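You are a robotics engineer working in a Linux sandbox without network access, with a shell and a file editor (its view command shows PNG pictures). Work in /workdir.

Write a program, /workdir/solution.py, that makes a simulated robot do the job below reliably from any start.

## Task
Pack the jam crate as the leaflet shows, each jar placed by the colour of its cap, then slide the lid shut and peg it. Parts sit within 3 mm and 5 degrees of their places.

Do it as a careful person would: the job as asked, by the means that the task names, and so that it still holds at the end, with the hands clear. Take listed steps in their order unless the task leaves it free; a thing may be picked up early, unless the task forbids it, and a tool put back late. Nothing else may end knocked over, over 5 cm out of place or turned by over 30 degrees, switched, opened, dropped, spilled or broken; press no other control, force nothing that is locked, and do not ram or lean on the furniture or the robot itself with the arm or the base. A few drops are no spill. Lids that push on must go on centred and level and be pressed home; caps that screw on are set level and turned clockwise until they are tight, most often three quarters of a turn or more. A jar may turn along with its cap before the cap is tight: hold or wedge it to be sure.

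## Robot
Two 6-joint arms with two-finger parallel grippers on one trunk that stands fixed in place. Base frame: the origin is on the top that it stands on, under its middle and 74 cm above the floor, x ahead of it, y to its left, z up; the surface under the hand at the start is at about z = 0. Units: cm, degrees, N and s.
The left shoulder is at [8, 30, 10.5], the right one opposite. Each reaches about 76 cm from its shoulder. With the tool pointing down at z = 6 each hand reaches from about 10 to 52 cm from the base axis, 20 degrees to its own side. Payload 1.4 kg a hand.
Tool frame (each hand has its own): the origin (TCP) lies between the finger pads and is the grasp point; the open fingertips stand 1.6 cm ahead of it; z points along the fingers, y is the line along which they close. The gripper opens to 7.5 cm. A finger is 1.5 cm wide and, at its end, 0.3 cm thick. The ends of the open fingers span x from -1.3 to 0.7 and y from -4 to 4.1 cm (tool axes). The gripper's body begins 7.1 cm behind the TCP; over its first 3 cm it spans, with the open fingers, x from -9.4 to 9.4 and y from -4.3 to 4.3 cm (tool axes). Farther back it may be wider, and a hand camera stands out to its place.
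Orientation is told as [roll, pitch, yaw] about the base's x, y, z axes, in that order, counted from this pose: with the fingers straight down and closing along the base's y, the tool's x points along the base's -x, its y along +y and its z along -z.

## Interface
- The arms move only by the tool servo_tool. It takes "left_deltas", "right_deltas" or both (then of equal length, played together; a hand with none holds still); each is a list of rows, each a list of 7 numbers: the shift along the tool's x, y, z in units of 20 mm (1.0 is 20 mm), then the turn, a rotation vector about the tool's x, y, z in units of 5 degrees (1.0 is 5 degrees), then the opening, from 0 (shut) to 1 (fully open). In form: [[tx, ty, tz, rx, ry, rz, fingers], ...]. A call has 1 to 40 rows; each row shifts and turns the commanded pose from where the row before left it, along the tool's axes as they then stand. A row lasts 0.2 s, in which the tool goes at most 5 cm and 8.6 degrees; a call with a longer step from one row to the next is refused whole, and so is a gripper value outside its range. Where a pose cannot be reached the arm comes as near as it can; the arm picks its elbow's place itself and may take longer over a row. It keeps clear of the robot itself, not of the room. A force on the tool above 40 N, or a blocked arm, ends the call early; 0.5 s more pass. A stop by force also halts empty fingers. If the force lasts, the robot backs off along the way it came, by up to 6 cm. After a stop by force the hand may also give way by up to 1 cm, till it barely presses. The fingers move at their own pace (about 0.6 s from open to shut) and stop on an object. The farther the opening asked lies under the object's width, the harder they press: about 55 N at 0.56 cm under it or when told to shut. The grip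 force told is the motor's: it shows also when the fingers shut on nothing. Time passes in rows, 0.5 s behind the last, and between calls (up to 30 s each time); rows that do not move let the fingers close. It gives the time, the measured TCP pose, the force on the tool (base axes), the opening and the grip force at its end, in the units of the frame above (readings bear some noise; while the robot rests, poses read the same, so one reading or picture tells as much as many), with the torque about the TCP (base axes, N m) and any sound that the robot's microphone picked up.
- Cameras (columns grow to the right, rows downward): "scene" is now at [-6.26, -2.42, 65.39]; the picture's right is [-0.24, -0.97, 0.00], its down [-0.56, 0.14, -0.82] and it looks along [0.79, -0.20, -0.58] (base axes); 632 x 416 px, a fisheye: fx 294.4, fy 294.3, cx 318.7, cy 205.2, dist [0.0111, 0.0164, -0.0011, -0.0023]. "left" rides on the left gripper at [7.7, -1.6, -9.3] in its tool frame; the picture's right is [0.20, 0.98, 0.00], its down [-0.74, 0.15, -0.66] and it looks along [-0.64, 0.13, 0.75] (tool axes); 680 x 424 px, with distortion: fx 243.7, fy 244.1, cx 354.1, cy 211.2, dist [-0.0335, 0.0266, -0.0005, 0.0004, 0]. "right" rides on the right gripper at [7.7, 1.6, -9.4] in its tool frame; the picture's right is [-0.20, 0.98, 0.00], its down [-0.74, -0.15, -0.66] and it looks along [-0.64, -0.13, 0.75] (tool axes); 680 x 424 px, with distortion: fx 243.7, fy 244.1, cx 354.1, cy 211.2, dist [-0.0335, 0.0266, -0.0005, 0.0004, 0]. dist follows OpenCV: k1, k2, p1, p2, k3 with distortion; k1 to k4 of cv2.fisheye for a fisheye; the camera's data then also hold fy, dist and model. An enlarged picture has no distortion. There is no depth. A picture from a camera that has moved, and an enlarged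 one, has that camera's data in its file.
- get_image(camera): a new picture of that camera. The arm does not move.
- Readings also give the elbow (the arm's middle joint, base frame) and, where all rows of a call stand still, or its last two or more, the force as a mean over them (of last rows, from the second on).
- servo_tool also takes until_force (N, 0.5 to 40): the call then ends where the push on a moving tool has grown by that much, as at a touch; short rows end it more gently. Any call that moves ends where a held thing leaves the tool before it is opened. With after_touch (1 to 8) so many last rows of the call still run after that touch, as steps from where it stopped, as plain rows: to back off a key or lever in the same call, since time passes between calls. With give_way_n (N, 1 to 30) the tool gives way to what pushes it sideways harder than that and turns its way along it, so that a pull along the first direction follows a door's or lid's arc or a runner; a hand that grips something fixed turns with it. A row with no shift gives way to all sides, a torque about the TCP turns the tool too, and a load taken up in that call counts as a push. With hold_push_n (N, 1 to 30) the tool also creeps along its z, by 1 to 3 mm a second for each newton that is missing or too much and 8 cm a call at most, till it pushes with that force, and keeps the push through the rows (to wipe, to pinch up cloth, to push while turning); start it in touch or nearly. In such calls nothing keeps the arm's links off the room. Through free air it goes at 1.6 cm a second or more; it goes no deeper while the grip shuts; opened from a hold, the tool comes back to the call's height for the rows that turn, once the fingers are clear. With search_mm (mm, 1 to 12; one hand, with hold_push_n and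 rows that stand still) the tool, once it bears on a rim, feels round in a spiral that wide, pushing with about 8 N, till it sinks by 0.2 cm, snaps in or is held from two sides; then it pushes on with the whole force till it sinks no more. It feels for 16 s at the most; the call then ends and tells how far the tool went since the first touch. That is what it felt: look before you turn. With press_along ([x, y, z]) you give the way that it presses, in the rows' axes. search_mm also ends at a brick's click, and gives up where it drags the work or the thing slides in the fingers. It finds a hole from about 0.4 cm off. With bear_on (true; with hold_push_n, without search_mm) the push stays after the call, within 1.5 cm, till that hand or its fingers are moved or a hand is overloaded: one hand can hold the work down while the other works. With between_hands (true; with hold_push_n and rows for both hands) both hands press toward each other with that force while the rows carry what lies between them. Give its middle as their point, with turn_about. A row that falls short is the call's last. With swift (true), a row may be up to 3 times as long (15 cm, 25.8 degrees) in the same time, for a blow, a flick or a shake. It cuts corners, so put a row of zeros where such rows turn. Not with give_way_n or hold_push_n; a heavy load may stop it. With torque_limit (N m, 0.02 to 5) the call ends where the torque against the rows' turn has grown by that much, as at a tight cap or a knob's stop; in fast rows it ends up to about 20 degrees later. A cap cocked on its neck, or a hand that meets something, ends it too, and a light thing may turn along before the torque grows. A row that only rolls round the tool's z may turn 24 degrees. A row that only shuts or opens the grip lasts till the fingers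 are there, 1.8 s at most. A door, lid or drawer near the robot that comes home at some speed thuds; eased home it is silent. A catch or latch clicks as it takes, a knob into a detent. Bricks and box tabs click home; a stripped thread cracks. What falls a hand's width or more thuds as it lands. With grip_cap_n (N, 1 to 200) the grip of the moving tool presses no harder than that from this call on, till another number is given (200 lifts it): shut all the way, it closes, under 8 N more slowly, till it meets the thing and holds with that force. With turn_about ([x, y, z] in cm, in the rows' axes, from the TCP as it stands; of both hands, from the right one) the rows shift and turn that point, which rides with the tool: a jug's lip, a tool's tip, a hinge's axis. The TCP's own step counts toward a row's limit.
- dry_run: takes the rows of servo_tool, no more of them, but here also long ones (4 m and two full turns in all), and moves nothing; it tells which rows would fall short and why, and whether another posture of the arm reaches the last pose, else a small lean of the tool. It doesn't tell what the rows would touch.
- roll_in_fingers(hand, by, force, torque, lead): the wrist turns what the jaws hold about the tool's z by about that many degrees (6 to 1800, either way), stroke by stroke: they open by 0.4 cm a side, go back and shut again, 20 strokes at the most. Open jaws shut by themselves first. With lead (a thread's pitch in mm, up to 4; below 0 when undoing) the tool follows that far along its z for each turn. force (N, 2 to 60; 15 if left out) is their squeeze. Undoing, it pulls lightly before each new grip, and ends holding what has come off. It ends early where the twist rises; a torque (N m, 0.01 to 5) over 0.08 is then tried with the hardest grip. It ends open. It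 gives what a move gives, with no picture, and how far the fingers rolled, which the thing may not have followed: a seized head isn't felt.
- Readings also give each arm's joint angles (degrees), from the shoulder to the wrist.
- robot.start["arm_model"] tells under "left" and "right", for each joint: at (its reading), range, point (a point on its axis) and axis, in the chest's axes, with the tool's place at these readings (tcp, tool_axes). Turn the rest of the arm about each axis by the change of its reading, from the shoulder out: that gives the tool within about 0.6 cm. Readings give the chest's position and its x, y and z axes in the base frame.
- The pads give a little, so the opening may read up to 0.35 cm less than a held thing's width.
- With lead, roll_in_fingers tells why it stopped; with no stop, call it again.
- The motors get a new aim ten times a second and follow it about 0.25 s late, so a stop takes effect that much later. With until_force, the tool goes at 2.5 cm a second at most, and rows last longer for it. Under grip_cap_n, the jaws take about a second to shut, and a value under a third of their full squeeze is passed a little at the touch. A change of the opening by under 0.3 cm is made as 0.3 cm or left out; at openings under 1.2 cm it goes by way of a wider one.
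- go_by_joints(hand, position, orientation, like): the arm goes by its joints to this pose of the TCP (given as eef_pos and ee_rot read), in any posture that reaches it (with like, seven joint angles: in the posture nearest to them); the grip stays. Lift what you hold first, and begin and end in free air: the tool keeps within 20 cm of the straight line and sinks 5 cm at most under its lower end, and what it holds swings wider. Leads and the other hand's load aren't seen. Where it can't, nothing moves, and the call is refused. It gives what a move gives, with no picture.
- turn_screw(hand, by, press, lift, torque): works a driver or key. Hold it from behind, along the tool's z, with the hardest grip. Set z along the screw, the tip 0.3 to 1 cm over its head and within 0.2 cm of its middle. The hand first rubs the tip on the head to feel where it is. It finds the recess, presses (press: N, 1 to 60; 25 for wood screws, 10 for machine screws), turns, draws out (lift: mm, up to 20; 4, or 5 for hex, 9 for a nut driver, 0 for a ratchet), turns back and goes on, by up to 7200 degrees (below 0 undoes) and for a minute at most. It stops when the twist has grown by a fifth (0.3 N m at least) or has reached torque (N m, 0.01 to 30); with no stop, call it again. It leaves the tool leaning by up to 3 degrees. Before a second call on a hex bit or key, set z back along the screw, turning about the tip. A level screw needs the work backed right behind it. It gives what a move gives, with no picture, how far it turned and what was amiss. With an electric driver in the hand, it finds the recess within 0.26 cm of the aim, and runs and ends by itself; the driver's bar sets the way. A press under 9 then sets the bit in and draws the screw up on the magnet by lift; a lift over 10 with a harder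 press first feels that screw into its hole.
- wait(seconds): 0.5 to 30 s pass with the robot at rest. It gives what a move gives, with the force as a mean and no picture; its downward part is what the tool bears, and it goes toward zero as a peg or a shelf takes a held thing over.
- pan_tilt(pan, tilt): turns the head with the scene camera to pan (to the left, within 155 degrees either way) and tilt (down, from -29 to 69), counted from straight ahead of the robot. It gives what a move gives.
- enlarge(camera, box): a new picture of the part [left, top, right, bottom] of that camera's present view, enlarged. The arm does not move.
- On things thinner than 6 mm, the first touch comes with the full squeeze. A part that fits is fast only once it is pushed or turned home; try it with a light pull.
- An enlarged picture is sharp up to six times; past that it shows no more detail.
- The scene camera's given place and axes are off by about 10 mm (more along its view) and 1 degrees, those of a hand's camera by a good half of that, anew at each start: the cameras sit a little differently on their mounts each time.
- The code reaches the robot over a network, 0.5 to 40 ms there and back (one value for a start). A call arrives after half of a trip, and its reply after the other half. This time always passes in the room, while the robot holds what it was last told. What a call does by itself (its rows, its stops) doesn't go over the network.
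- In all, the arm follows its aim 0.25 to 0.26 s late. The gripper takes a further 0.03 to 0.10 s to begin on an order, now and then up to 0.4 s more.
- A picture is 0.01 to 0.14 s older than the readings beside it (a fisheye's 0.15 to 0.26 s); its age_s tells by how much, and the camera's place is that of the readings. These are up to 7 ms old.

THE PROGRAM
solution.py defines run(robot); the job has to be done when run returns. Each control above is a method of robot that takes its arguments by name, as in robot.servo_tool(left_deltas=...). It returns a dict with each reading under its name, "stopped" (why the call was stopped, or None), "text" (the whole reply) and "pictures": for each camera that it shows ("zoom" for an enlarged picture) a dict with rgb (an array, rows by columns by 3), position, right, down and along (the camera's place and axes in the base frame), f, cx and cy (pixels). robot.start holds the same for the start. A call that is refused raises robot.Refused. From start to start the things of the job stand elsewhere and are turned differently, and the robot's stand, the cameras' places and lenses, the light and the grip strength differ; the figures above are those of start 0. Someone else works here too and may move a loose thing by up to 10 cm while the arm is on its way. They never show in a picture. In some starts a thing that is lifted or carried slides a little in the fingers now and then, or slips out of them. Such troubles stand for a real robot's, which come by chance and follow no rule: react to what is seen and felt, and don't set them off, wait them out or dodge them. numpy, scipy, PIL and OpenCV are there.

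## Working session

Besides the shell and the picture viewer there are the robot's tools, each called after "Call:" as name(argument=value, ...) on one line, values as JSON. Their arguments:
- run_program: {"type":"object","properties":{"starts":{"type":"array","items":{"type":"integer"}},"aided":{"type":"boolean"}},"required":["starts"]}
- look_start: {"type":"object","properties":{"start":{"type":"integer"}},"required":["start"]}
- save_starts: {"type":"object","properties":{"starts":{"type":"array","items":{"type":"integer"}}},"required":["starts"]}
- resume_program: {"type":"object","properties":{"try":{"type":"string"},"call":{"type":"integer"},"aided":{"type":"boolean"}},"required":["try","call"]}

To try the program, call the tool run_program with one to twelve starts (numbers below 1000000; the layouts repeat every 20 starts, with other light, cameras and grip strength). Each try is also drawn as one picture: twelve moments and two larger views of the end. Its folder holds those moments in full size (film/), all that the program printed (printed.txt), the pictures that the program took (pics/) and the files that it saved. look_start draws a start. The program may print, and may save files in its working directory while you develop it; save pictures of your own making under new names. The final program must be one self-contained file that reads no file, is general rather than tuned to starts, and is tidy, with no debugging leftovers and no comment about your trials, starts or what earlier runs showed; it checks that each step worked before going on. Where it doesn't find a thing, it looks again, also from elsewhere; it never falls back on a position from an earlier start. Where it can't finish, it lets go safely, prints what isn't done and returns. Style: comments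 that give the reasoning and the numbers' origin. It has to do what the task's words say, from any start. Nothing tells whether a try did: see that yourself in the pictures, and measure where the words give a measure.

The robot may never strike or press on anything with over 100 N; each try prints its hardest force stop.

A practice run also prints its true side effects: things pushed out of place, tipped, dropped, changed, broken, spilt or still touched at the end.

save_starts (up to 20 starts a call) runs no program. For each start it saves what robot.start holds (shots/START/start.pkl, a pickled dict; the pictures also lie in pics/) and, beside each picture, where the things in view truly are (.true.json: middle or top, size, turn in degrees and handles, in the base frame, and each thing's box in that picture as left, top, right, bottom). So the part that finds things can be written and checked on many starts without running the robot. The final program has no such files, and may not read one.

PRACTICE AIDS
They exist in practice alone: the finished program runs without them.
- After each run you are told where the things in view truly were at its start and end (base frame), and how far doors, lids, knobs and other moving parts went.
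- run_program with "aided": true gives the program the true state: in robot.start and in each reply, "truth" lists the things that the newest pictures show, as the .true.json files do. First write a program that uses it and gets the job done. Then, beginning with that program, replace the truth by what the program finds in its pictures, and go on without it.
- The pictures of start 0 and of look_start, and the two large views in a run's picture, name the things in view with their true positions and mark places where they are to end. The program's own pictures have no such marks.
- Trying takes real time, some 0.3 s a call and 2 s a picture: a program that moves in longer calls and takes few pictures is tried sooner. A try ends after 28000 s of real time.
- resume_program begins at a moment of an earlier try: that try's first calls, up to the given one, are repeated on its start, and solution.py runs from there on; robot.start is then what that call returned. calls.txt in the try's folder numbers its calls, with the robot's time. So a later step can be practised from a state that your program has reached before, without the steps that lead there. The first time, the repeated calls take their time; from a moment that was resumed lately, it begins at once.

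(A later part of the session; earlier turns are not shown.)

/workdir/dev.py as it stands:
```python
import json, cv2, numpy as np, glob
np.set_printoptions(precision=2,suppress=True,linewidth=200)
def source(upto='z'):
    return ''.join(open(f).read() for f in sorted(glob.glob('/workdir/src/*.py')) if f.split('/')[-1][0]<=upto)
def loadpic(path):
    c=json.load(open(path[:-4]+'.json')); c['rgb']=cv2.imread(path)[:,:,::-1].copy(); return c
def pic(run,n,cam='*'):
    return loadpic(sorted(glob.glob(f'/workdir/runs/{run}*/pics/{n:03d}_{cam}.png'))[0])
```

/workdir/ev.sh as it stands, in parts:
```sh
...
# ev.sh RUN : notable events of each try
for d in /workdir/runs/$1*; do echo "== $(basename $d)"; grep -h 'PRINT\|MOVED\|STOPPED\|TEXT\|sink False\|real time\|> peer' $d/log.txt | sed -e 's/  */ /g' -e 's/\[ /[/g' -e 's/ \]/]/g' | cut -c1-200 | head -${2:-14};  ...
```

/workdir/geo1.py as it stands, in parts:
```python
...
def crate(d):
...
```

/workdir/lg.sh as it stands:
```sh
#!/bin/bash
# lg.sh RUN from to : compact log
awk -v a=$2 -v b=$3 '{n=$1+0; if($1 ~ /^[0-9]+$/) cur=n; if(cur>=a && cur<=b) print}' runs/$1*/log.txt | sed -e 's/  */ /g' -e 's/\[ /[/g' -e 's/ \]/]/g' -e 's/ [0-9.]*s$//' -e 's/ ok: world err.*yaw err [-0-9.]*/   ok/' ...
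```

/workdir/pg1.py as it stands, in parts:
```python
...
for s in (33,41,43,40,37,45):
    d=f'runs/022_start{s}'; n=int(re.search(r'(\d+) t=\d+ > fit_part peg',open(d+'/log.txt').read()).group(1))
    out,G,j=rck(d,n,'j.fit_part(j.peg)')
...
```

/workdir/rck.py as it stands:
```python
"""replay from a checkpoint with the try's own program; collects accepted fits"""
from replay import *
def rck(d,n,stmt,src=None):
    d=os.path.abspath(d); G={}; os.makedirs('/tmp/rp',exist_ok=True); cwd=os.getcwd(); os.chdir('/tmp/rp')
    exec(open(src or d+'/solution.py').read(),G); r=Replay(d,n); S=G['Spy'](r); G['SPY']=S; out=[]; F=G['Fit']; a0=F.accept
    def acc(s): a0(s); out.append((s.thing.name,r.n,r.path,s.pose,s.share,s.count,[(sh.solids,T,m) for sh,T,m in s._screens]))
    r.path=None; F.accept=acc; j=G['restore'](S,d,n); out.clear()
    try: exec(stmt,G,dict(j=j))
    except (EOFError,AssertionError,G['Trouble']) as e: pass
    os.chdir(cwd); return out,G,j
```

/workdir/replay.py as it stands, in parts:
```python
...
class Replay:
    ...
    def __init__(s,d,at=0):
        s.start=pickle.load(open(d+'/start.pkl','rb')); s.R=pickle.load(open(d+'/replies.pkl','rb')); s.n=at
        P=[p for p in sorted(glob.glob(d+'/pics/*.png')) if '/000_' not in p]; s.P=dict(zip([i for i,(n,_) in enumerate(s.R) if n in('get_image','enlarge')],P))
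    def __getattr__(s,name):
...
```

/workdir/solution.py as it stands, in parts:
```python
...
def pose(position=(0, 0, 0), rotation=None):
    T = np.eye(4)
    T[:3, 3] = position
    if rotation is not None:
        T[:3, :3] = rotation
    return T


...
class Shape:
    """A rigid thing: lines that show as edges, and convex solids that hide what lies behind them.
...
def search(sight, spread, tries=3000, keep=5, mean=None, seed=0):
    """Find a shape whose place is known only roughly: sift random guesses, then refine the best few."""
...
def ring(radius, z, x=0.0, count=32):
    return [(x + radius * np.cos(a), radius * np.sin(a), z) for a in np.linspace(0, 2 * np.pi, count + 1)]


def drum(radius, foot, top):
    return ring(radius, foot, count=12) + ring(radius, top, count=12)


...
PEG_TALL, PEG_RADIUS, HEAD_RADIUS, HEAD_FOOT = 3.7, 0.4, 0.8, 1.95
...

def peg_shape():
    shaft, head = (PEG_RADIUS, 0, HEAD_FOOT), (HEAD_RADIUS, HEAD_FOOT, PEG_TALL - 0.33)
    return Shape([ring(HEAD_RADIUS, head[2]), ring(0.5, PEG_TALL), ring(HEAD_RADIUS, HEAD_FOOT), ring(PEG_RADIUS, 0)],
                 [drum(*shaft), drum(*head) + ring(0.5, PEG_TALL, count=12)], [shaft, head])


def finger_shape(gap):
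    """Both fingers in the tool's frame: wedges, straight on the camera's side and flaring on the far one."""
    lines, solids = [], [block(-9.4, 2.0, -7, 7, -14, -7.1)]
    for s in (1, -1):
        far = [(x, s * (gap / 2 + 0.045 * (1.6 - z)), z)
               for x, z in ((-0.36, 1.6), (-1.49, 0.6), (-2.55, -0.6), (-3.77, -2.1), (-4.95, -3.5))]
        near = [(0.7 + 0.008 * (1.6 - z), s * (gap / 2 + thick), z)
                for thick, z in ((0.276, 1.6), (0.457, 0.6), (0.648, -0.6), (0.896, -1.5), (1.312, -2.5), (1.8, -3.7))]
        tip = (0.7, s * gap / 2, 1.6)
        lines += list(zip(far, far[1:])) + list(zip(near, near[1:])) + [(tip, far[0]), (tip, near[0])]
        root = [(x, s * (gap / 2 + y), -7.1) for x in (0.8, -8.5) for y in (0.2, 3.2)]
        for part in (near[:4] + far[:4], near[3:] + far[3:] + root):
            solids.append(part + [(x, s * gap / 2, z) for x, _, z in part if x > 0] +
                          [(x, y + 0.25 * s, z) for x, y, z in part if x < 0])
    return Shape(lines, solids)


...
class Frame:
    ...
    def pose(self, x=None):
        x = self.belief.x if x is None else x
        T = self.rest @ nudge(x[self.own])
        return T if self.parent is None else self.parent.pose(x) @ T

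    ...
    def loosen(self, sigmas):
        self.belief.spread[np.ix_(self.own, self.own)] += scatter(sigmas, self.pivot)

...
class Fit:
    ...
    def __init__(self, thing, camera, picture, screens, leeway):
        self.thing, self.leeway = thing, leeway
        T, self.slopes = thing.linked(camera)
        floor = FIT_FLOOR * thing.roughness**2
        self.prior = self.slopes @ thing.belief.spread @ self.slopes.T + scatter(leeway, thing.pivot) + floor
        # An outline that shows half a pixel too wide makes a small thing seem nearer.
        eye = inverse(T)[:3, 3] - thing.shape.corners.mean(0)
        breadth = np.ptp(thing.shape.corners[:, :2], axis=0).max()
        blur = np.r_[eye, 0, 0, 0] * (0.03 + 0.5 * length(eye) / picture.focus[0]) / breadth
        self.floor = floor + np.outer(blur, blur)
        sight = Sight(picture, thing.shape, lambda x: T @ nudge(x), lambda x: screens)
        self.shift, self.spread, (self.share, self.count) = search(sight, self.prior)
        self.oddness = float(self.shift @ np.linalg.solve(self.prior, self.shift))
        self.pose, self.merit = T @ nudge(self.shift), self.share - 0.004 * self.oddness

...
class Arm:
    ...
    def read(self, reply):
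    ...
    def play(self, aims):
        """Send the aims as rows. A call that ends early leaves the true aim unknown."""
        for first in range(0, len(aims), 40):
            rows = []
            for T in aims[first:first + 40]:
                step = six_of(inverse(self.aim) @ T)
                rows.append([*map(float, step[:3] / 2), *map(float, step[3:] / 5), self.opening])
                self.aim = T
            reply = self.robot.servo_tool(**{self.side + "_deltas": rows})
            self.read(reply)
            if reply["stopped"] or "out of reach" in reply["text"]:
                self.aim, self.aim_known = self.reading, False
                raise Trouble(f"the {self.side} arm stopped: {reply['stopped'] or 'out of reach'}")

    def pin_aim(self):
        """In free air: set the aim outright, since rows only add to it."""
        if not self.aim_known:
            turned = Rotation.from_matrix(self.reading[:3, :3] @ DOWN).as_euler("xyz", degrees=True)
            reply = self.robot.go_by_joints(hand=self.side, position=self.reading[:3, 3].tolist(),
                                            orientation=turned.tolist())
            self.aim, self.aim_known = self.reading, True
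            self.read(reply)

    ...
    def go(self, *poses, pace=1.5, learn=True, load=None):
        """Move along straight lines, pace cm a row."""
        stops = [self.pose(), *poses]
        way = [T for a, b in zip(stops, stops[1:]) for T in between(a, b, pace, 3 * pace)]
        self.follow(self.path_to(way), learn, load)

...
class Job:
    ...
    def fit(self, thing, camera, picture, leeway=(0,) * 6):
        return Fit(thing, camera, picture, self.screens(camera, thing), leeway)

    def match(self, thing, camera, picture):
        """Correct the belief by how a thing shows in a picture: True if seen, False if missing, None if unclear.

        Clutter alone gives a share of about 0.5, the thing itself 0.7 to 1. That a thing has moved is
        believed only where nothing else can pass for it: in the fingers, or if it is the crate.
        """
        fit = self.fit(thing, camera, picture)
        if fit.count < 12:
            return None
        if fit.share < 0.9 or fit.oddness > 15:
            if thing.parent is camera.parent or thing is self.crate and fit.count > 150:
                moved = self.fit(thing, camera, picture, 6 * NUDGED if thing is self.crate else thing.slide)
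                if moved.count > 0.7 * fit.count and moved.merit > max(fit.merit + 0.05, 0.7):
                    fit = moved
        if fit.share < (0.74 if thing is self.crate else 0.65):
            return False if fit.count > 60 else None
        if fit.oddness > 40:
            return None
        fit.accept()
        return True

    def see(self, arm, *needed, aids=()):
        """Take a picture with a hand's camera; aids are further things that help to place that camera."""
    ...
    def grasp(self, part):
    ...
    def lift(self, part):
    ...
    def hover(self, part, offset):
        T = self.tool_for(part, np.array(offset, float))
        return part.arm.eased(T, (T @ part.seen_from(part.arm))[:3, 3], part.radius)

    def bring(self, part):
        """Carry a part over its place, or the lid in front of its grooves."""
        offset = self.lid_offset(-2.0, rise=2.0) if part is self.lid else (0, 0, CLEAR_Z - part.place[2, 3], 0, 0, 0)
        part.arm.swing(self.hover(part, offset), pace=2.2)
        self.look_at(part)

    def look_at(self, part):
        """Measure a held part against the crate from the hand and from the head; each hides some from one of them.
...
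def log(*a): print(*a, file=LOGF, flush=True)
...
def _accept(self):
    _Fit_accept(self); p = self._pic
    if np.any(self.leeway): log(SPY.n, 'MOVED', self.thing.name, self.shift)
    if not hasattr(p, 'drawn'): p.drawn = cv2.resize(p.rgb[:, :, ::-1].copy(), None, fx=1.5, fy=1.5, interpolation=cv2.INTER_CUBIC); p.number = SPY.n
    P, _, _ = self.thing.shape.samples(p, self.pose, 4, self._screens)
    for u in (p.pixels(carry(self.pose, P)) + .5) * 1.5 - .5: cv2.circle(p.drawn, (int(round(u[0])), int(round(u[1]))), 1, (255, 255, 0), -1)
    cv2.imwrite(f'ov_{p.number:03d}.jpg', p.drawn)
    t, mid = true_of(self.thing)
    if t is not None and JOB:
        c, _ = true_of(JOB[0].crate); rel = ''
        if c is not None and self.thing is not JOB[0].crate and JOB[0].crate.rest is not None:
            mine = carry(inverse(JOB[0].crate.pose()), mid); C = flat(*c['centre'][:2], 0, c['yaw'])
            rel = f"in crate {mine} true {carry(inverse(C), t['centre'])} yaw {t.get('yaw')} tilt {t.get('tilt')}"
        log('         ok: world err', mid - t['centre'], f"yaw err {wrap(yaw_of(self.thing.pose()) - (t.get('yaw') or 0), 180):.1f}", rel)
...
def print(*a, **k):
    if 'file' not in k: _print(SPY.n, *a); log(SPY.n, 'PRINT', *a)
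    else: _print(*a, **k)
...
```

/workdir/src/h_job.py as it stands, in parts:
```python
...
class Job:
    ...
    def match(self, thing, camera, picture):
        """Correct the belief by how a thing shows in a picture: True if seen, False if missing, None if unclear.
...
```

View /workdir/m.png

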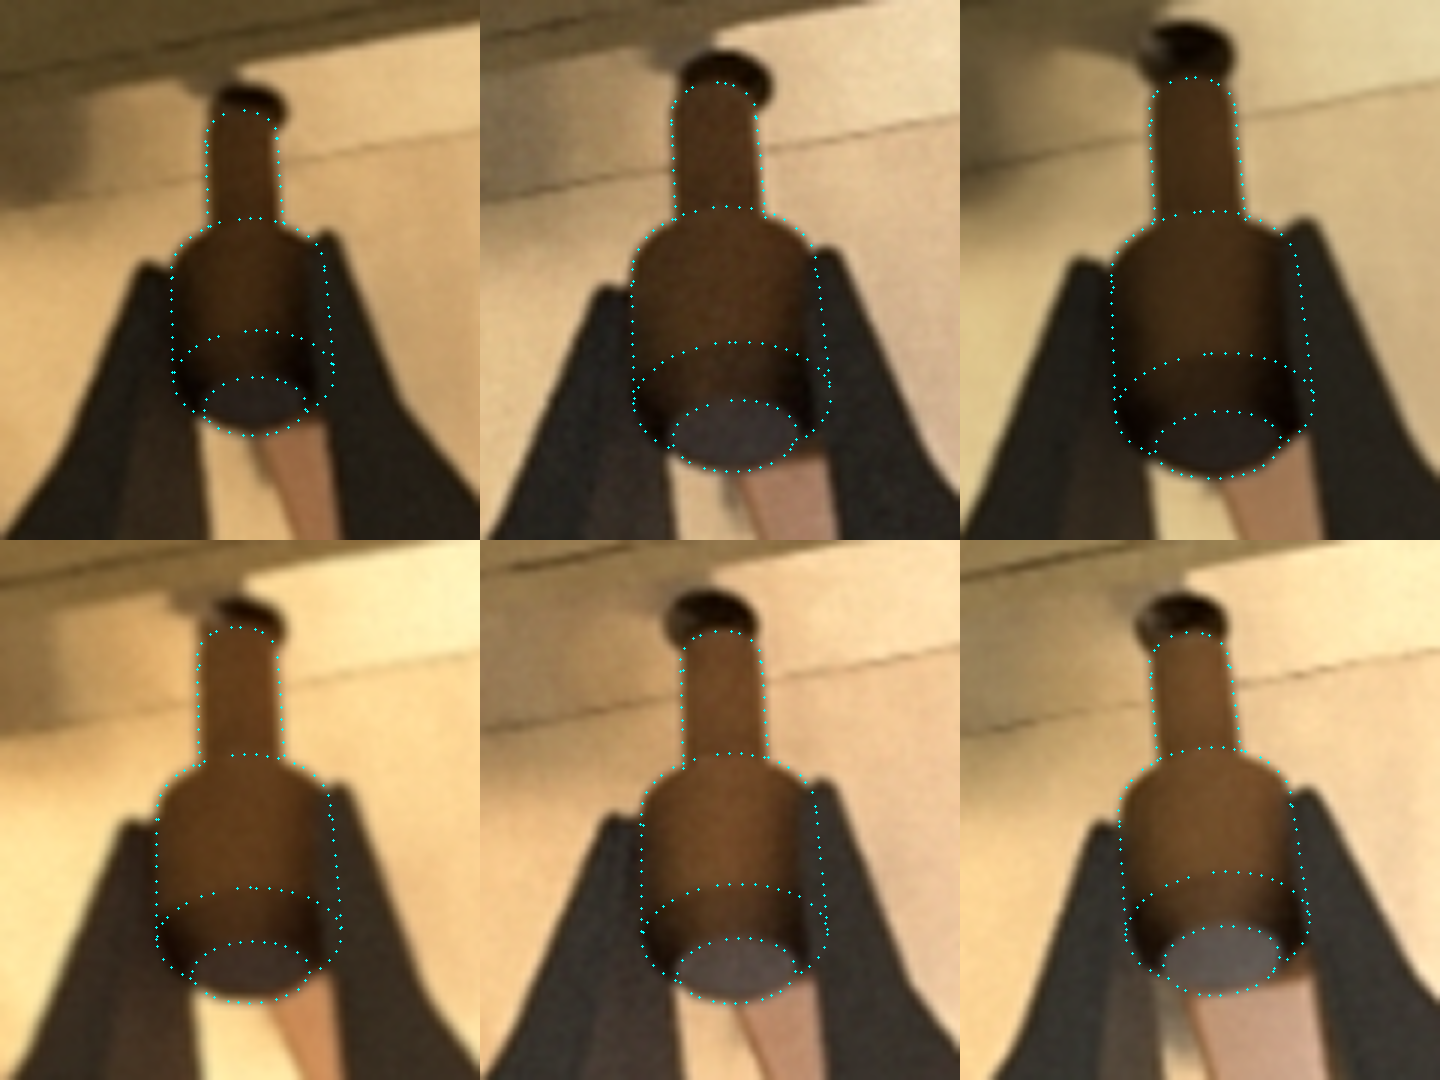

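```bash
cd /workdir && cat > pg2.py <<'E'
from rck import *
import re,cv2
for shr,cut in ((0,0),(0.025,0),(0.035,0.03),(0.05,0.04)):
  E=[];SH=[]
  for s in (33,37,38,39,40,41,42,43,44,45,46,47):
    d=f'runs/022_start{s}'; n=int(re.search(r'(\d+) t=\d+ > fit_part peg',open(d+'/log.txt').read()).group(1))
    src=open(d+'/solution.py').read()
    a=src.index('def peg_shape'); b=src.index('def finger_shape')
    src=src[:a]+f'''def peg_shape():
    R,r=HEAD_RADIUS-{shr},PEG_RADIUS-{shr}
    shaft, head = (r, {cut}, HEAD_FOOT), (R, HEAD_FOOT, PEG_TALL - 0.33)
    return Shape([ring(R, head[2]), ring(0.5, PEG_TALL-{cut}), ring(R, HEAD_FOOT), ring(r, {cut})],
                 [drum(r,0,HEAD_FOOT), drum(*head) + ring(0.5, PEG_TALL, count=12)], [shaft, head])


'''+src[b:]
    open('/tmp/s.py','w').write(src)
    out,G,j=rck(d,n,'j.grasp(j.peg); j.lift(j.peg); j.bring(j.peg); j.lid.loosen([0.2,0,0,0,0,0]); j.see(j.right,aids=[j.crate,j.lid]); j.right.go(j.hover(j.peg,(0,0,2.4,0,0,0)),pace=.6); j.look_at(j.peg)','/tmp/s.py')
    L=open('/tmp/rp/log.txt').read()
    m=re.findall(r'fit peg .*shift \[(.*?)\].*\n.*in crate \[(.*?)\] true \[(.*?)\]',L)[-2:]
    for q in m:
        f=lambda t:np.array(t.split(),float); E.append(f(q[2])-f(q[1])); SH.append(f(q[0])[:3])
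  E=np.array(E); print(shr,cut,'err mean',E.mean(0).round(3),'sd',E.std(0).round(3),'shift',np.mean(SH,0).round(3),np.std(SH,0).round(3),len(E), E[:,0].round(2)[1::2])
E
python3 pg2.py 2>&1 | tail
```

```text
0 0 err mean [ 0.14 -0.04  0.06] sd [0.06 0.09 0.06] shift [-0.22  0.03 -0.16] [0.07 0.01 0.03] 24 [ 0.15 -0.02  0.1   0.07  0.16  0.22  0.16  0.21  0.07  0.12  0.04  0.12]
0.025 0 err mean [ 0.09 -0.06  0.05] sd [0.05 0.14 0.05] shift [-0.13  0.02 -0.08] [0.08 0.02 0.07] 24 [ 0.1   0.03  0.07  0.05  0.12  0.07  0.12 -0.01  0.03  0.08  0.02  0.09]
0.035 0.03 err mean [ 0.07 -0.06  0.04] sd [0.05 0.14 0.05] shift [-0.08  0.02 -0.04] [0.07 0.02 0.06] 24 [ 0.1   0.03  0.04  0.03  0.08  0.06  0.09 -0.01  0.01  0.05  0.    0.07]
0.05 0.04 err mean [ 0.05 -0.06  0.02] sd [0.05 0.14 0.05] shift [-0.01  0.01  0.01] [0.05 0.02 0.05] 24 [ 0.12  0.02  0.02 -0.01  0.04  0.06  0.06 -0.02 -0.02  0.03 -0.03  0.03]
```

```bash
cd /workdir && for d in runs/022_*; do echo == $d; grep -h 'INSPECT\|PROBE' $d/log.txt | sed -e 's/  */ /g' -e 's/\[ /[/g' -e 's/ \]/]/g' -e 's/PROBE true crate[^|]*/TRUE/' | awk '/INSPECT.*red/{r++} {print}' | grep -v 'TRUE.*red' | grep -v 'peg' | cut -c1-190; done 2>&1 | head -90
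```

```text
== runs/022_start33
160 INSPECT | lon [0.05 0.04] 0.20 | fir [0.06 0.02] 0.23 | sec [0.02 -0.02] 0.15
160 TRUE| lon [0. 0. 0.] | fir [0.05 0.1 0.] yaw 0.0 | sec [0.05 0. 0.] yaw -1.0
383 INSPECT | red [-0.11 0.13] 0.58 | pur [0.01 -0.07] 0.23 | yel [0.05 -0.01] 0.17 | gre [-0.11 0.05] 0.40 | blu [-0.08 0.15] 0.56 | ora [-0.13 0.12] 0.58
427 INSPECT | lid [-0.07 -0.08] 0.35
427 TRUE| lid [-0.05 0. 0.03]
== runs/022_start37
148 INSPECT | lon [-0.06 0.04] 0.31 | fir [-0.13 0.09] 0.56 | sec [-0.01 0.03] 0.17
148 TRUE| lon [-0.1 -0. -0.] | fir [-0.05 -0.05 -0.] yaw 0.0 | sec [-0.05 -0.05 -0.] yaw 0.0
386 INSPECT | red [-0.12 0.08] 0.48 | pur [-0.05 0.04] 0.22 | yel [-0.03 0.07] 0.26 | gre [-0.11 -0.04] 0.39 | blu [0.09 0.13] 0.52 | ora [0. 0.22] 0.75
407 INSPECT | red [-0.12 0.08] 0.46 | pur [-0.04 0.04] 0.18 | yel [-0.03 0.07] 0.24 | gre [-0.1 -0.05] 0.37 | blu [0.09 0.12] 0.51 | ora [0.03 0.11] 0.37
451 INSPECT | lid [-0.12 -0.1] 0.51
451 TRUE| lid [-0.15 -0.09 0.02]
== runs/022_start38
142 INSPECT | lon [-0.16 0.08] 0.63 | fir [0.02 0.02] 0.18 | sec [0.05 -0.09] 0.34
142 TRUE| lon [0. 0. 0.] | fir [0.05 -0. 0.] yaw 0.0 | sec [0.06 -0.09 0.] yaw 0.0
396 INSPECT | red [-0.03 0.07] 0.27 | pur [-0.11 0.03] 0.38 | yel [0.04 0.18] 0.61 | gre [-0.09 -0.01] 0.29 | blu [0.05 0.29] 0.99 | ora [0. 0.24] 0.78
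420 INSPECT | red [-0.03 0.08] 0.30 | pur [-0.11 0.02] 0.37 | yel [0.04 0.18] 0.61 | gre [-0.09 -0.] 0.30 | blu [-0.13 0.12] 0.58 | ora [-0. 0.24] 0.79
456 INSPECT | red [-0.03 0.08] 0.28 | pur [-0.1 0.03] 0.35 | yel [0.06 0.18] 0.64 | gre [-0.06 -0.01] 0.19 | blu [-0.12 0.13] 0.58 | ora [-0.16 -0.07] 0.60
498 INSPECT | lid [-0.14 -0.01] 0.49
498 TRUE| lid [-0.05 0.02 0.03]
== runs/022_start39
142 INSPECT | lon [-0.12 0.01] 0.43 | fir [-0.03 -0.] 0.12 | sec [0.06 -0.03] 0.21
142 TRUE| lon [0. 0. 0.] | fir [-0.05 0. 0.] yaw 0.0 | sec [0.05 0. 0.] yaw 0.0
365 INSPECT | red [-0.06 0.1] 0.39 | pur [0.07 -0.01] 0.22 | yel [0.06 0.04] 0.23 | gre [-0.12 0.09] 0.49 | blu [-0.02 0.14] 0.46 | ora [-0.03 0.14] 0.48
407 INSPECT | lid [-0.14 -0.05] 0.50
407 TRUE| lid [-0.15 0. 0.03]
== runs/022_start40
146 INSPECT | lon [-0.11 0.01] 0.37 | fir [-0.09 -0.03] 0.30 | sec [-0.04 0.] 0.15
146 TRUE| lon [-0.1 0. 0.] | fir [-0.15 0.1 0.] yaw 0.0 | sec [-0.05 0. 0.] yaw -1.0
425 INSPECT | red [-0.02 -0.04] 0.14 | pur [-0. -0.05] 0.17 | yel [-0.02 -0.03] 0.12 | gre [-0.12 0.07] 0.46 | blu [-0.04 0.24] 0.80 | ora [-0.1 0.21] 0.77
456 INSPECT | red [-0.02 -0.04] 0.16 | pur [-0.01 -0.05] 0.15 | yel [-0.02 -0.03] 0.12 | gre [-0.13 0.07] 0.47 | blu [0.02 0.] 0.06 | ora [-0.11 0.21] 0.78
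491 INSPECT | red [-0.02 -0.03] 0.12 | pur [-0.01 -0.04] 0.13 | yel [-0.02 -0.02] 0.09 | gre [-0.13 0.08] 0.52 | blu [0.02 0.01] 0.06 | ora [0.07 -0.07] 0.33
536 INSPECT | lid [-0.15 -0.02] 0.50
536 TRUE| lid [-0.15 0.11 0.02]
== runs/022_start41
146 INSPECT | lon [0.09 0.03] 0.34 | fir [-0.09 -0.06] 0.36 | sec [0.09 -0.01] 0.33
146 TRUE| lon [-0. 0.1 -0.] | fir [-0.05 0.15 -0.] yaw 0.0 | sec [0.15 0.06 -0.] yaw 0.0
376 INSPECT | red [-0.09 0.26] 0.92 | pur [0.1 0.] 0.32 | yel [0.08 0.04] 0.30 | gre [-0.07 -0.06] 0.29 | blu [0.04 0.22] 0.73 | ora [0.07 0.16] 0.58
401 INSPECT | red [-0.01 -0.09] 0.30 | pur [0.09 0.01] 0.32 | yel [0.08 0.05] 0.30 | gre [-0.07 -0.04] 0.28 | blu [0.04 0.23] 0.77 | ora [0.07 0.17] 0.61
426 INSPECT | red [-0.02 -0.08] 0.26 | pur [0.09 0.01] 0.30 | yel [0.07 0.05] 0.30 | gre [-0.07 -0.03] 0.25 | blu [0.1 -0.02] 0.34 | ora [0.06 0.17] 0.60
468 INSPECT | lid [-0.08 -0.06] 0.34
468 TRUE| lid [-0.05 -0.09 0.02]
== runs/022_start42
141 INSPECT | lon [-0.11 0.] 0.38 | fir [-0.11 0.] 0.36 | sec [0.01 -0.04] 0.16
141 TRUE| lon [-0.1 -0. -0.] | fir [-0.15 0.04 -0.] yaw 0.0 | sec [-0.05 -0.05 -0.] yaw 1.0
394 INSPECT | red [-0.05 -0.02] 0.18 | pur [0.02 0.12] 0.41 | yel [-0.09 0.11] 0.48 | gre [-0.08 -0.12] 0.47 | blu [-0.07 0.26] 0.88 | ora [-0.13 0.16] 0.67
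421 INSPECT | red [-0.06 -0.02] 0.20 | pur [0.01 0.13] 0.42 | yel [-0.09 0.12] 0.50 | gre [-0.08 -0.12] 0.48 | blu [-0.04 0.11] 0.37 | ora [-0.13 0.16] 0.68
464 INSPECT | lid [-0.06 -0.05] 0.26
464 TRUE| lid [-0.05 -0.09 0.02]
== runs/022_start43
142 INSPECT | lon [-0.09 0.1] 0.45 | fir [-0.08 -0.02] 0.26 | sec [-0.11 -0.03] 0.38
142 TRUE| lon [0. 0.1 0.] | fir [-0.05 0.1 0.] yaw 0.0 | sec [0.05 0.1 0.] yaw 0.0
374 INSPECT | red [-0.17 0.02] 0.55 | pur [-0.08 0.09] 0.41 | yel [-0.05 -0.02] 0.18 | gre [-0.12 0.01] 0.39 | blu [-0.05 -0.11] 0.38 | ora [0.02 0.13] 0.44
419 INSPECT | lid [-0.11 -0.01] 0.38
419 TRUE| lid [-0.05 0.1 0.03]
== runs/022_start44
141 INSPECT | lon [-0.1 0.02] 0.34 | fir [-0.03 0.03] 0.16 | sec [0.06 -0.01] 0.21
141 TRUE| lon [-0.1 0. -0.] | fir [-0.05 -0.05 -0.] yaw 0.0 | sec [0.05 -0.05 -0.] yaw 0.0
379 INSPECT | red [-0.03 0.06] 0.23 | pur [0. 0.02] 0.07 | yel [0.12 -0.01] 0.40 | gre [-0.04 0.05] 0.23 | blu [-0.04 0.22] 0.75 | ora [0.09 0.08] 0.41
403 INSPECT | red [-0.03 0.06] 0.22 | pur [-0. 0.02] 0.07 | yel [0.11 -0.01] 0.36 | gre [-0.04 0.05] 0.21 | blu [-0.02 -0.03] 0.14 | ora [0.09 0.08] 0.40
442 INSPECT | lid [-0.12 -0.11] 0.54
442 TRUE| lid [-0.15 -0.11 0.02]
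== runs/022_start45
149 INSPECT | lon [-0.1 0.04] 0.36 | fir [-0.01 0.01] 0.07 | sec [0.1 0.02] 0.36
149 TRUE| lon [-0. 0. -0.] | fir [-0.05 0.05 -0.] yaw 0.0 | sec [0.05 -0.05 -0.] yaw 0.0
387 INSPECT | red [-0.1 0.18] 0.70 | pur [0.02 0.11] 0.38 | yel [-0.03 0.09] 0.30 | gre [-0.08 -0.02] 0.27 | blu [0. 0.07] 0.22 | ora [0.06 0.13] 0.49
431 INSPECT | lid [-0.13 -0.02] 0.46
431 TRUE| lid [-0.05 0.01 0.02]
== runs/022_start46
140 INSPECT | lon [-0.08 0.06] 0.36 | fir [-0.11 -0.1] 0.49 | sec [0.04 0.] 0.15
140 TRUE| lon [0. -0. -0.] | fir [-0.05 0.05 -0.] yaw 0.0 | sec [0.15 -0.04 -0.] yaw 0.0
368 INSPECT | red [-0.13 0.08] 0.50 | pur [-0.05 -0.06] 0.27 | yel [-0.04 -0.01] 0.13 | gre [-0.19 0.09] 0.71 | blu [0.08 0.05] 0.30 | ora [0.03 0.04] 0.17
403 INSPECT | red [-0.14 0.08] 0.53 | pur [-0.07 -0.08] 0.34 | yel [-0.04 -0.02] 0.16 | gre [0.15 -0.06] 0.54 | blu [0.07 0.02] 0.25 | ora [0.02 0.02] 0.11
448 INSPECT | lid [-0.06 -0.03] 0.22
448 TRUE| lid [-0.05 0.01 0.02]
== runs/022_start47
148 INSPECT | lon [0.14 -0.03] 0.52 | fir [0.07 0.] 0.25 | sec [0.13 -0.04] 0.47
148 TRUE| lon [0.1 -0. -0.] | fir [0.15 -0.05 -0.] yaw 0.0 | sec [0.15 -0.06 -0.] yaw 1.0
371 INSPECT | red [-0.09 -0.04] 0.31 | pur [-0.04 0.08] 0.29 | yel [0.01 -0.02] 0.05 | gre [-0.1 0.01] 0.32 | blu [-0.05 0.15] 0.52 | ora [-0.03 0.16] 0.55
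415 INSPECT | lid [-0.13 -0.12] 0.59
415 TRUE| lid [-0.15 -0.02 0.03]
```

```bash
cd /workdir && cat > js2.py <<'E'
import re,sys,glob,numpy as np
np.set_printoptions(precision=2,suppress=True,linewidth=200)
f=lambda t:np.array(t.split(),float)
P={'red':(-6.1,3.05),'purple':(6.1,3.05),'yellow':(0,3.05),'green':(-6.1,-3.05),'blue':(6.1,-3.05),'orange':(0,-3.05)}
R={c:[] for c in P}
for d in sorted(glob.glob('runs/'+sys.argv[1]+'*')):
    L=open(d+'/log.txt').read()
    first=L[:L.index('INSPECT | red')] if 'INSPECT | red' in L else L
    ins=re.search(r'INSPECT \| red.*',L)
    for c in P:
        m=list(re.finditer(rf'> seat {c} jar',first))
        if not m or not ins: continue
        s=first[m[-1].start():]; a=s.index('> let_go'); seat=s[:a]; lg=s[a:]
        fits=re.findall(rf'fit {c} jar.*\n.*in crate \[(.*?)\] true \[(.*?)\] yaw \S+ tilt (\S+)',seat)
        after=re.search(rf'fit {c} jar.*\n.*in crate \[(.*?)\] true \[(.*?)\]',lg)
        off=f(re.search(r'seat None offset \[(.*?)\]',seat).group(1))
        fin=f(re.search(rf'\| {c[:3]} \[(.*?)\]',ins.group(0)).group(1))
        if not fits or not after: continue
        R[c].append(np.r_[len(fits),off[:2],off[3:5],f(fits[-1][1])[:2]-P[c],float(fits[-1][2]),f(after.group(2))[:2]-P[c],fin])
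print('n  belief_xy  belief_tilt  true_xy tilt  after_xy  inspect_xy')
for c in P:
    A=np.array(R[c]); print(c,len(A)); print('  mean',A.mean(0)); print('  sd  ',A.std(0))
    if len(sys.argv)>2: print(A)
E
python3 js2.py 022
```

```text
n  belief_xy  belief_tilt  true_xy tilt  after_xy  inspect_xy
red 12
  mean [ 1.33  0.06 -0.04 -0.18 -0.39  0.04  0.03  0.17  0.04  0.05 -0.08  0.07]
  sd   [0.62 0.07 0.06 0.19 0.15 0.05 0.05 0.37 0.07 0.07 0.04 0.09]
purple 12
  mean [ 1.42 -0.11 -0.09 -0.21  0.08 -0.08 -0.01  0.58 -0.3   0.03 -0.01  0.02]
  sd   [0.76 0.08 0.08 0.2  0.26 0.03 0.09 0.49 0.11 0.1  0.06 0.06]
yellow 12
  mean [ 1.    0.04 -0.01  0.24 -0.18  0.    0.03  0.33 -0.02  0.05  0.01  0.04]
  sd   [0.   0.05 0.06 0.32 0.17 0.08 0.08 0.47 0.06 0.09 0.06 0.06]
green 12
  mean [ 1.33 -0.    0.01  0.23 -0.27 -0.02 -0.    0.17  0.    0.   -0.1   0.01]
  sd   [0.62 0.06 0.06 0.19 0.17 0.04 0.07 0.37 0.05 0.08 0.04 0.06]
blue 12
  mean [ 1.67 -0.13 -0.09 -0.17  0.11 -0.09  0.07  1.25 -0.29  0.13 -0.01  0.15]
  sd   [0.85 0.07 0.1  0.62 0.39 0.07 0.11 0.6  0.09 0.13 0.06 0.11]
orange 12
  mean [ 1.    0.   -0.01  0.12 -0.16 -0.    0.09  1.17 -0.02  0.15 -0.01  0.15]
  sd   [0.   0.11 0.09 0.44 0.18 0.09 0.06 0.55 0.09 0.08 0.07 0.05]
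```

```bash
cd /workdir && ./lg.sh 022_start42 296 340 | grep -v 'fit crate\|cap \|fit [a-z]* jar share.*odd [0-3]\.. ' | cut -c1-150 | head -90
```

```text
 296 go left [33.05 30.15 17.38] miss [0.11 -0.13 -0.29] [-0.13 0.21 -0.23] F [-3.4 0.5 -6.8] gap 4.86
   ok in crate [-27.58 10.4 13.22] true [-27.68 10.32 13.4] yaw -55.0 tilt 0
 297 t=404 > bring blue jar
   ok in crate [6.21 -3.19 13.53] true [6.15 -3.09 13.6] yaw -57.0 tilt 1
 300 t=411 > line_up blue jar 0.2
 301 go left [19.24 -3.16 16.63] miss [0.04 -0.06 -0.08] [-0.14 0.06 0.12] F [1.6 -8.9 3.4] gap 4.86
   ok in crate [5.91 -2.77 12.68] true [6.05 -2.79 12.7] yaw -57.0 tilt 0
 304 go left [19.26 -3.14 16.63] miss [-0.1 0.07 -0.03] [0.24 0.23 0.07] F [-0.9 0.8 -4.6] gap 4.86
 line_up None offset [-0.35 0.12 8.78 -0.23 0.24 0.07] height 8.80
 304 t=415 > sink blue jar 8.370000000000001 
 305 go left [19.26 -3.14 15.58] miss [-0.05 -0.07 -0.08] [0.17 -0.07 0.03] F [1.5 -4.9 0.4] gap 4.86
 sink True offset [-0.2 0.21 7.69 0.07 0.17 0.03] height 7.69
 305 t=417 > line_up blue jar 0.15
 306 go left [19.01 -3.39 13.46] miss [0.01 -0.02 0.02] [-0.11 0.1 0.24] F [1.8 -4.9 -0.3] gap 4.86
 307 fit blue jar share 0.92 n 136 odd 4.3 shift [-0.15 -0.03 0.05 -0.09 0.68 0.01]
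   ok in crate [6.13 -3.1 9.62] true [6.15 -2.79 9.7] yaw -56.0 tilt 0
 line_up None offset [-0.03 0.01 5.68 -0.88 -0.15 0.27] height 5.73
 308 t=418 > sink blue jar 5.2 
 309 go left [18.96 -3.42 12.4] miss [-0.14 -0.07 0.12] [-0.11 0.36 0.05] F [2.4 -4. 0.5] gap 4.86
 sink True offset [0.09 -0.18 4.71 -0.36 -0.12 0.05] height 4.73
 309 t=421 > line_up blue jar 0.1
 310 go left [18.96 -3.43 8.5] miss [-0.13 -0.06 0.07] [-0.32 0.21 0.08] F [1.9 -2.6 1.4] gap 4.86
   ok in crate [6.19 -3.23 4.72] true [6.25 -2.99 4.8] yaw -56.0 tilt 1
 313 go left [19.08 -3.45 8.5] miss [-0.09 0.16 -0.03] [0.41 0.24 0.1] F [0. 0.8 -2.7] gap 4.86
 314 go left [19.08 -3.45 8.5] miss [0. 0.04 0.03] [0.05 0.22 0.15] F [-0.8 -0.4 -1.6] gap 4.86
 line_up None offset [-0.05 -0.03 0.73 -0.22 0.05 0.15] height 0.74
 314 t=426 > seat blue jar
 315 go left [19.08 -3.45 7.65] miss [-0.11 0.12 0.26] [0.26 0.21 0.03] F [0.3 -0.8 3.3] gap 4.86
316 MOVED blue jar [-0.32 -0.03 0.32 0.19 2.94 -0.01]
   ok in crate [5.98 -3.32 4.36] true [6.05 -2.79 4.1] yaw -56.0 tilt 2
 318 go left [19.38 -3.56 8.08] miss [-0.6 0.26 0.] [0.7 1.24 -0.27] F [2.4 -7.6 2.4] gap 4.86
 319 go left [19.38 -3.56 7.33] miss [-0.43 0.35 0.65] [0.89 1.24 0.02] F [-2.6 -3.5 6.7] gap 4.86
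 320 go left [19.38 -3.56 6.48] miss [-0.56 0.34 1.46] [0.2 1.02 -0.81] F [-0.3 -2.2 11.9] gap 4.86
320 PRINT Trouble: the blue jar does not go down
 320 t=433 > recover
 321 go left [18.82 -3.22 15.07] miss [0.18 -0.02 -0.06] [0.14 -0.02 0.25] F [-2.4 4.5 -4.7] gap 4.86
 322 go left [19. -3.24 17.07] miss [-0.03 0.03 0.08] [-0.18 -0.03 0.03] F [-1.5 5.1 -5.8] gap 4.86
 323 fit blue jar share 0.87 n 154 odd 4.6 shift [0.5 0.05 -0.3 0.22 -3.9 0.05]
   ok in crate [5.86 -2.93 13.33] true [5.95 -2.9 13.3] yaw -57.0 tilt 3
 323 t=437 > survey
 324 t=443 > seek crate 
 325 t=443 > seek parts tray 
 326 fit parts tray share 0.95 n 511 odd 2.9 shift [-0.29 -0.32 -0.07 0.22 0.29 0.2]
 326 t=443 > seek lid 
 327 fit lid share 0.89 n 531 odd 1.7 shift [0.03 0.05 -0.03 -0.16 -0.09 -0.03]
   ok in crate [25.31 6.04 2.91] true [25.2 6.14 3.] yaw -90.0 tilt 0
 327 t=443 > seek peg 
 328 fit peg share 0.89 n 90 odd 1.5 shift [0.06 0.04 -0.07 0.09 -0.18 0.04]
   ok in crate [38.38 5.69 2.26] true [38.3 5.87 2.3] yaw -89.0 tilt 0
 328 t=443 > seek orange jar 
   ok in crate [-27.75 1.54 3.75] true [-27.83 1.41 3.8] yaw -69.0 tilt 0
 329 t=443 > bring_crate
 329 t=443 > fit_part blue jar
 329 t=443 > bring blue jar
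 331 fit blue jar share 0.57 n 151 odd 15.9 shift [0.1 0.02 0.05 -0.28 0.96 0.02]
331 MOVED blue jar [0.02 -0.01 -0.7 -0.33 -0.26 0.05]
   ok in crate [6.03 -3.04 12.78] true [5.95 -3. 12.8] yaw -57.0 tilt 0
 332 t=452 > line_up blue jar 0.2
 333 go left [19.3 -3.2 17.31] miss [0.11 -0.06 -0.17] [0.17 0.01 -0.03] F [0.6 -8.8 2.7] gap 4.83
   ok in crate [5.89 -2.69 12.6] true [5.95 -2.8 12.6] yaw -57.0 tilt 0
 336 go left [19.31 -3.2 17.31] miss [-0.03 0.02 -0.05] [0.23 -0.07 -0.06] F [-0.8 1.3 -6.1] gap 4.83
 line_up None offset [-0.3 0.23 8.77 0.06 0.23 -0.06] height 8.78
 336 t=457 > sink blue jar 8.370000000000001 
 337 go left [19.31 -3.2 16.26] miss [-0.06 -0.02 -0.04] [-0.05 0.04 -0.06] F [1.5 -6.6 1.3] gap 4.83
 sink True offset [-0.22 0.18 7.73 -0.04 -0.05 -0.06] height 7.74
 337 t=458 > line_up blue jar 0.15
 338 go left [19.06 -3.44 14.14] miss [0.09 -0.03 -0.1] [-0.04 0.05 0.13] F [2.2 -5.2 0.7] gap 4.83
   ok in crate [6.14 -3. 9.49] true [6.05 -2.89 9.5] yaw -57.0 tilt 0
```

```bash
cd /workdir && cat > mv.py <<'E'
import re,sys,glob,numpy as np
np.set_printoptions(precision=2,suppress=True,linewidth=200)
f=lambda t:np.array(t.split(),float)
for d in sorted(glob.glob('runs/'+sys.argv[1]+'*')):
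    L=open(d+'/log.txt').read().split('\n'); last={}; name=None; mv=None; step=''; sh=[]
    for l in L:
        m=re.search(r' > (.*)',l)
        if m: step=m.group(1)
        m=re.match(r'\s*(\d+) fit (.*?)\s+share (\S+) n\s+(\d+) odd\s+(\S+)',l)
        if m: name=m.group(2); sh=sh[-1:]+[(m.group(3),m.group(4),m.group(5))]; continue
        m=re.match(r'(\d+) MOVED (.*?) \[(.*)\]',l)
        if m: mv=m; continue
        m=re.search(r'in crate \[(.*?)\] true \[(.*?)\] yaw \S+ tilt (\S+)',l)
        if m:
            e=f(m.group(1))-f(m.group(2))
            if mv and mv.group(2)==name: print(d[-7:],mv.group(1),name[:9],'|',step[:9],sh,f(mv.group(3))[[0,2,4]],'before',last.get(name),'after',e,'z',f(m.group(2))[2],'tilt',m.group(3))
            last[name]=e; mv=None
E
python3 mv.py 02
```

```text
start33 122 first sho | bring fir [('0.78', '60', '0.7'), ('0.83', '61', '0.2')] [ 0.01 -0.   -0.04] before [-0.24  0.02 -0.12] after [-0.36 -0.23 -0.03] z 12.9 tilt 0
start37 319 blue jar | lift blue [('0.83', '150', '79.9'), ('0.89', '147', '2.2')] [ 0.12 -0.66 -0.59] before [ 0.09  0.02 -0.08] after [ 0.17  0.08 -0.12] z 12.8 tilt 0
start38 323 blue jar | line_up b [('0.86', '47', '1.5'), ('0.93', '46', '1.7')] [ 0.19  0.03 -2.3 ] before [ 0.04 -0.11 -0.04] after [0.   0.01 0.02] z 4.6 tilt 0
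start39 462 peg | bring peg [('0.64', '31', '4.0'), ('0.91', '29', '10.3')] [-0.44 -0.08  6.38] before [-0.22  0.17 -0.14] after [-0.42  0.01 -0.3 ] z 12.6 tilt 7
start33 140 second sh | bring sec [('0.82', '61', '0.6'), ('0.88', '60', '0.7')] [-0.09  0.18  1.94] before [-0.14  0.33 -0.02] after [ 0.02 -0.07  0.29] z 12.6 tilt 1
start33 397 lid | lift lid [('0.88', '285', '49.1'), ('0.89', '286', '0.7')] [ 0.06 -0.36 -2.58] before [-0.08 -0.02 -0.08] after [-0.12  0.   -0.13] z 11.1 tilt 2
start38 339 blue jar | seat blue [('0.89', '38', '0.8'), ('0.94', '37', '1.8')] [-0.33  0.12  2.56] before [-0.03 -0.07 -0.05] after [ 0.03 -0.27  0.06] z 4.1 tilt 1
start38 384 orange ja | seat oran [('0.88', '37', '4.9'), ('0.95', '36', '1.2')] [-0.12  0.2   1.59] before [-0.06 -0.1  -0.03] after [-0.1  -0.13  0.14] z 4.1 tilt 1
start39 131 second sh | line_up s [('0.81', '42', '0.7'), ('0.90', '43', '0.9')] [ 0.06 -0.11 -0.91] before [ 0.01  0.13 -0.05] after [ 0.01 -0.06 -0.11] z 8.8 tilt 0
start40 125 second sh | lift seco [('0.90', '73', '9.5'), ('0.94', '70', '4.2')] [-0.31  0.25  2.25] before [-0.4   0.17  0.02] after [-0.37  0.09  0.24] z 13.0 tilt 3
start40 314 green jar | bring gre [('0.76', '156', '38.5'), ('0.87', '149', '3.3')] [-0.04 -0.45 -1.  ] before [ 0.27  0.14 -0.06] after [ 0.14  0.02 -0.11] z 13.3 tilt 4
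start41 61 long divi | bring lon [('0.97', '131', '22.8'), ('0.97', '131', '8.1')] [-0.06  0.02  0.18] before [0.01 0.05 0.01] after [0.18 0.03 0.17] z 12.5 tilt 1
start42 265 green jar | bring gre [('0.62', '166', '33.3'), ('0.87', '162', '7.4')] [-0.23 -0.69  0.02] before [-0.01  0.02 -0.09] after [ 0.1  -0.11  0.01] z 12.8 tilt 3
start42 316 blue jar | seat blue [('0.86', '39', '1.3'), ('0.92', '42', '3.6')] [-0.32  0.32  2.94] before [-0.06 -0.24 -0.08] after [-0.07 -0.53  0.26] z 4.1 tilt 2
start42 331 blue jar | bring blu [('0.57', '151', '15.9'), ('0.86', '158', '2.6')] [ 0.02 -0.7  -0.26] before [-0.09 -0.03  0.03] after [ 0.08 -0.04 -0.02] z 12.8 tilt 0
start44 100 first sho | line_up f [('0.84', '41', '0.8'), ('0.90', '42', '0.5')] [ 0.05 -0.03 -0.4 ] before [ 0.14  0.17 -0.05] after [ 0.04 -0.12 -0.08] z 9.0 tilt 0
start46 170 red jar | line_up r [('0.96', '117', '55.9'), ('0.98', '115', '3.3')] [ 0.13 -0.67 -1.63] before [-0.24  0.02  0.  ] after [-0.08 -0.04 -0.11] z 4.1 tilt 1
```

```bash
cd /workdir && cat > est.py <<'E'
"""estimation-only replay of the carries of a run, with source patches"""
from replay import *
import re,sys
from multiprocessing import Pool
f=lambda t:np.array(t.split(),float)
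def carry_errors(args):
    d,patches,kind=args; d=os.path.abspath(d); src=open(d+'/solution.py').read()
    for a,b in patches: assert a in src,a; src=src.replace(a,b)
    src=src.replace("cv2.imwrite(f'ov_","0 and cv2.imwrite(f'ov_")
    L=open(d+'/log.txt').read(); w=f'/tmp/rp{os.getpid()}'; os.makedirs(w,exist_ok=True); cwd=os.getcwd(); os.chdir(w); out=[]
    G={}; exec(src,G)
    for m in re.finditer(rf'(\d+) t=\d+ > bring (.*{kind})\n',L):
        n=int(m.group(1)); e=re.search(r'(\d+) t=\d+ > (let_go|recover)',L[m.end():]); end=int(e.group(1))
        r=Replay(d,n); S=G['Spy'](r); G['SPY']=S; G['JOB'].clear(); j=G['restore'](S,d,n); p=[q for q in j.parts if q.name==m.group(2)][0]; arm=p.arm
        while r.n<end:
            name=r.R[r.n][0]
            try:
                if name in('servo_tool','go_by_joints'): arm.read(getattr(S,name)())
                elif name=='get_image':
                    j.crate.loosen(G['NUDGED']*.5); j.look_at(p); t,mid=G['true_of'](p); c,_=G['true_of'](j.crate)
                    if t and c:
                        mine=G['carry'](G['inverse'](j.crate.pose()),mid); tr=G['carry'](G['inverse'](G['flat'](*c['centre'][:2],0,c['yaw'])),t['centre'])
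                        out.append((d[-2:],r.n,p.name,tr[2],mine-tr))
                else: getattr(S,name)()
            except (G['Trouble'],AssertionError) as ex: out.append((d[-2:],r.n,p.name,-1,np.zeros(3)))
    os.chdir(cwd); return out
def trial(run,patches,kind='jar',starts=None):
    D=[d for d in sorted(glob.glob(f'/workdir/runs/{run}_*')) if not starts or int(d.split('start')[-1]) in starts]
    with Pool(2) as P: O=sum(P.map(carry_errors,[(d,patches,kind) for d in D]),[])
    np.set_printoptions(precision=2,suppress=True,linewidth=200); print('lost',[o[:3] for o in O if o[3]<0])
    for name in dict.fromkeys(o[2] for o in O):
        s=f'{name[:6]:7s}'
        for lo,hi in((11,20),(6,11),(0,6)):
            E=np.array([o[4] for o in O if o[2]==name and lo<o[3]<=hi])
            if len(E): s+=f' | {E.mean(0)} sd {E.std(0)}'
        print(s)
    E=np.array([o[4] for o in O if o[3]>0]); print('rms',np.sqrt((E**2).mean(0)).round(3),'worst',[(o[:3],o[4].round(2)) for o in sorted(O,key=lambda o:-np.linalg.norm(o[4]))[:3]],flush=True)
    return O
LOOSE=("if fit.share < 0.9 or fit.oddness > 15:","if fit.share < (0.9 if thing is self.crate else 0.75) or fit.oddness > 12:")
def BLUR(k): return ("/ breadth\n",f"/ breadth * ({k} if thing.parent is camera.parent else 1)\n")
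E
cat > est1.py <<'E'
from est import *
for P in ([LOOSE],[LOOSE,BLUR(3)]): print(P); trial('022',P)
E
time timeout 570 python3 est1.py 2>&1 | tail -30
```

```text
[('if fit.share < 0.9 or fit.oddness > 15:', 'if fit.share < (0.9 if thing is self.crate else 0.75) or fit.oddness > 12:')]
lost []
red ja  | [-0.07  0.03 -0.03] sd [0.05 0.07 0.05] | [-0.06  0.01 -0.01] sd [0.06 0.06 0.03] | [-0.02  0.   -0.04] sd [0.05 0.04 0.03]
purple  | [ 0.01  0.01 -0.07] sd [0.05 0.06 0.05] | [-0.01  0.04 -0.1 ] sd [0.04 0.08 0.04] | [ 0.01 -0.04 -0.05] sd [0.04 0.07 0.04]
yellow  | [ 0.02 -0.02 -0.05] sd [0.05 0.05 0.03] | [ 0.    0.01 -0.06] sd [0.04 0.04 0.05] | [ 0.03 -0.01 -0.03] sd [0.05 0.05 0.03]
green   | [ 0.02 -0.01 -0.04] sd [0.06 0.04 0.05] | [ 0.02 -0.03 -0.02] sd [0.04 0.04 0.03] | [ 0.03 -0.02 -0.02] sd [0.04 0.05 0.03]
blue j  | [-0.03 -0.03 -0.04] sd [0.04 0.06 0.04] | [ 0.02 -0.1  -0.01] sd [0.05 0.06 0.04] | [-0.   -0.14  0.02] sd [0.06 0.09 0.07]
orange  | [ 0.01 -0.03 -0.02] sd [0.05 0.05 0.03] | [ 0.04 -0.09 -0.01] sd [0.04 0.03 0.03] | [ 0.01 -0.1   0.02] sd [0.05 0.04 0.05]
rms [0.06 0.08 0.06] worst [(('42', 317, 'blue jar'), array([-0.13, -0.46, -0.  ])), (('42', 312, 'blue jar'), array([-0.1 , -0.39,  0.01])), (('42', 346, 'blue jar'), array([-0.02, -0.3 ,  0.03]))]
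[('if fit.share < 0.9 or fit.oddness > 15:', 'if fit.share < (0.9 if thing is self.crate else 0.75) or fit.oddness > 12:'), ('/ breadth\n', '/ breadth * (3 if thing.parent is camera.parent else 1)\n')]
real	9m30.029s
user	12m26.849s
sys	0m11.511s
```

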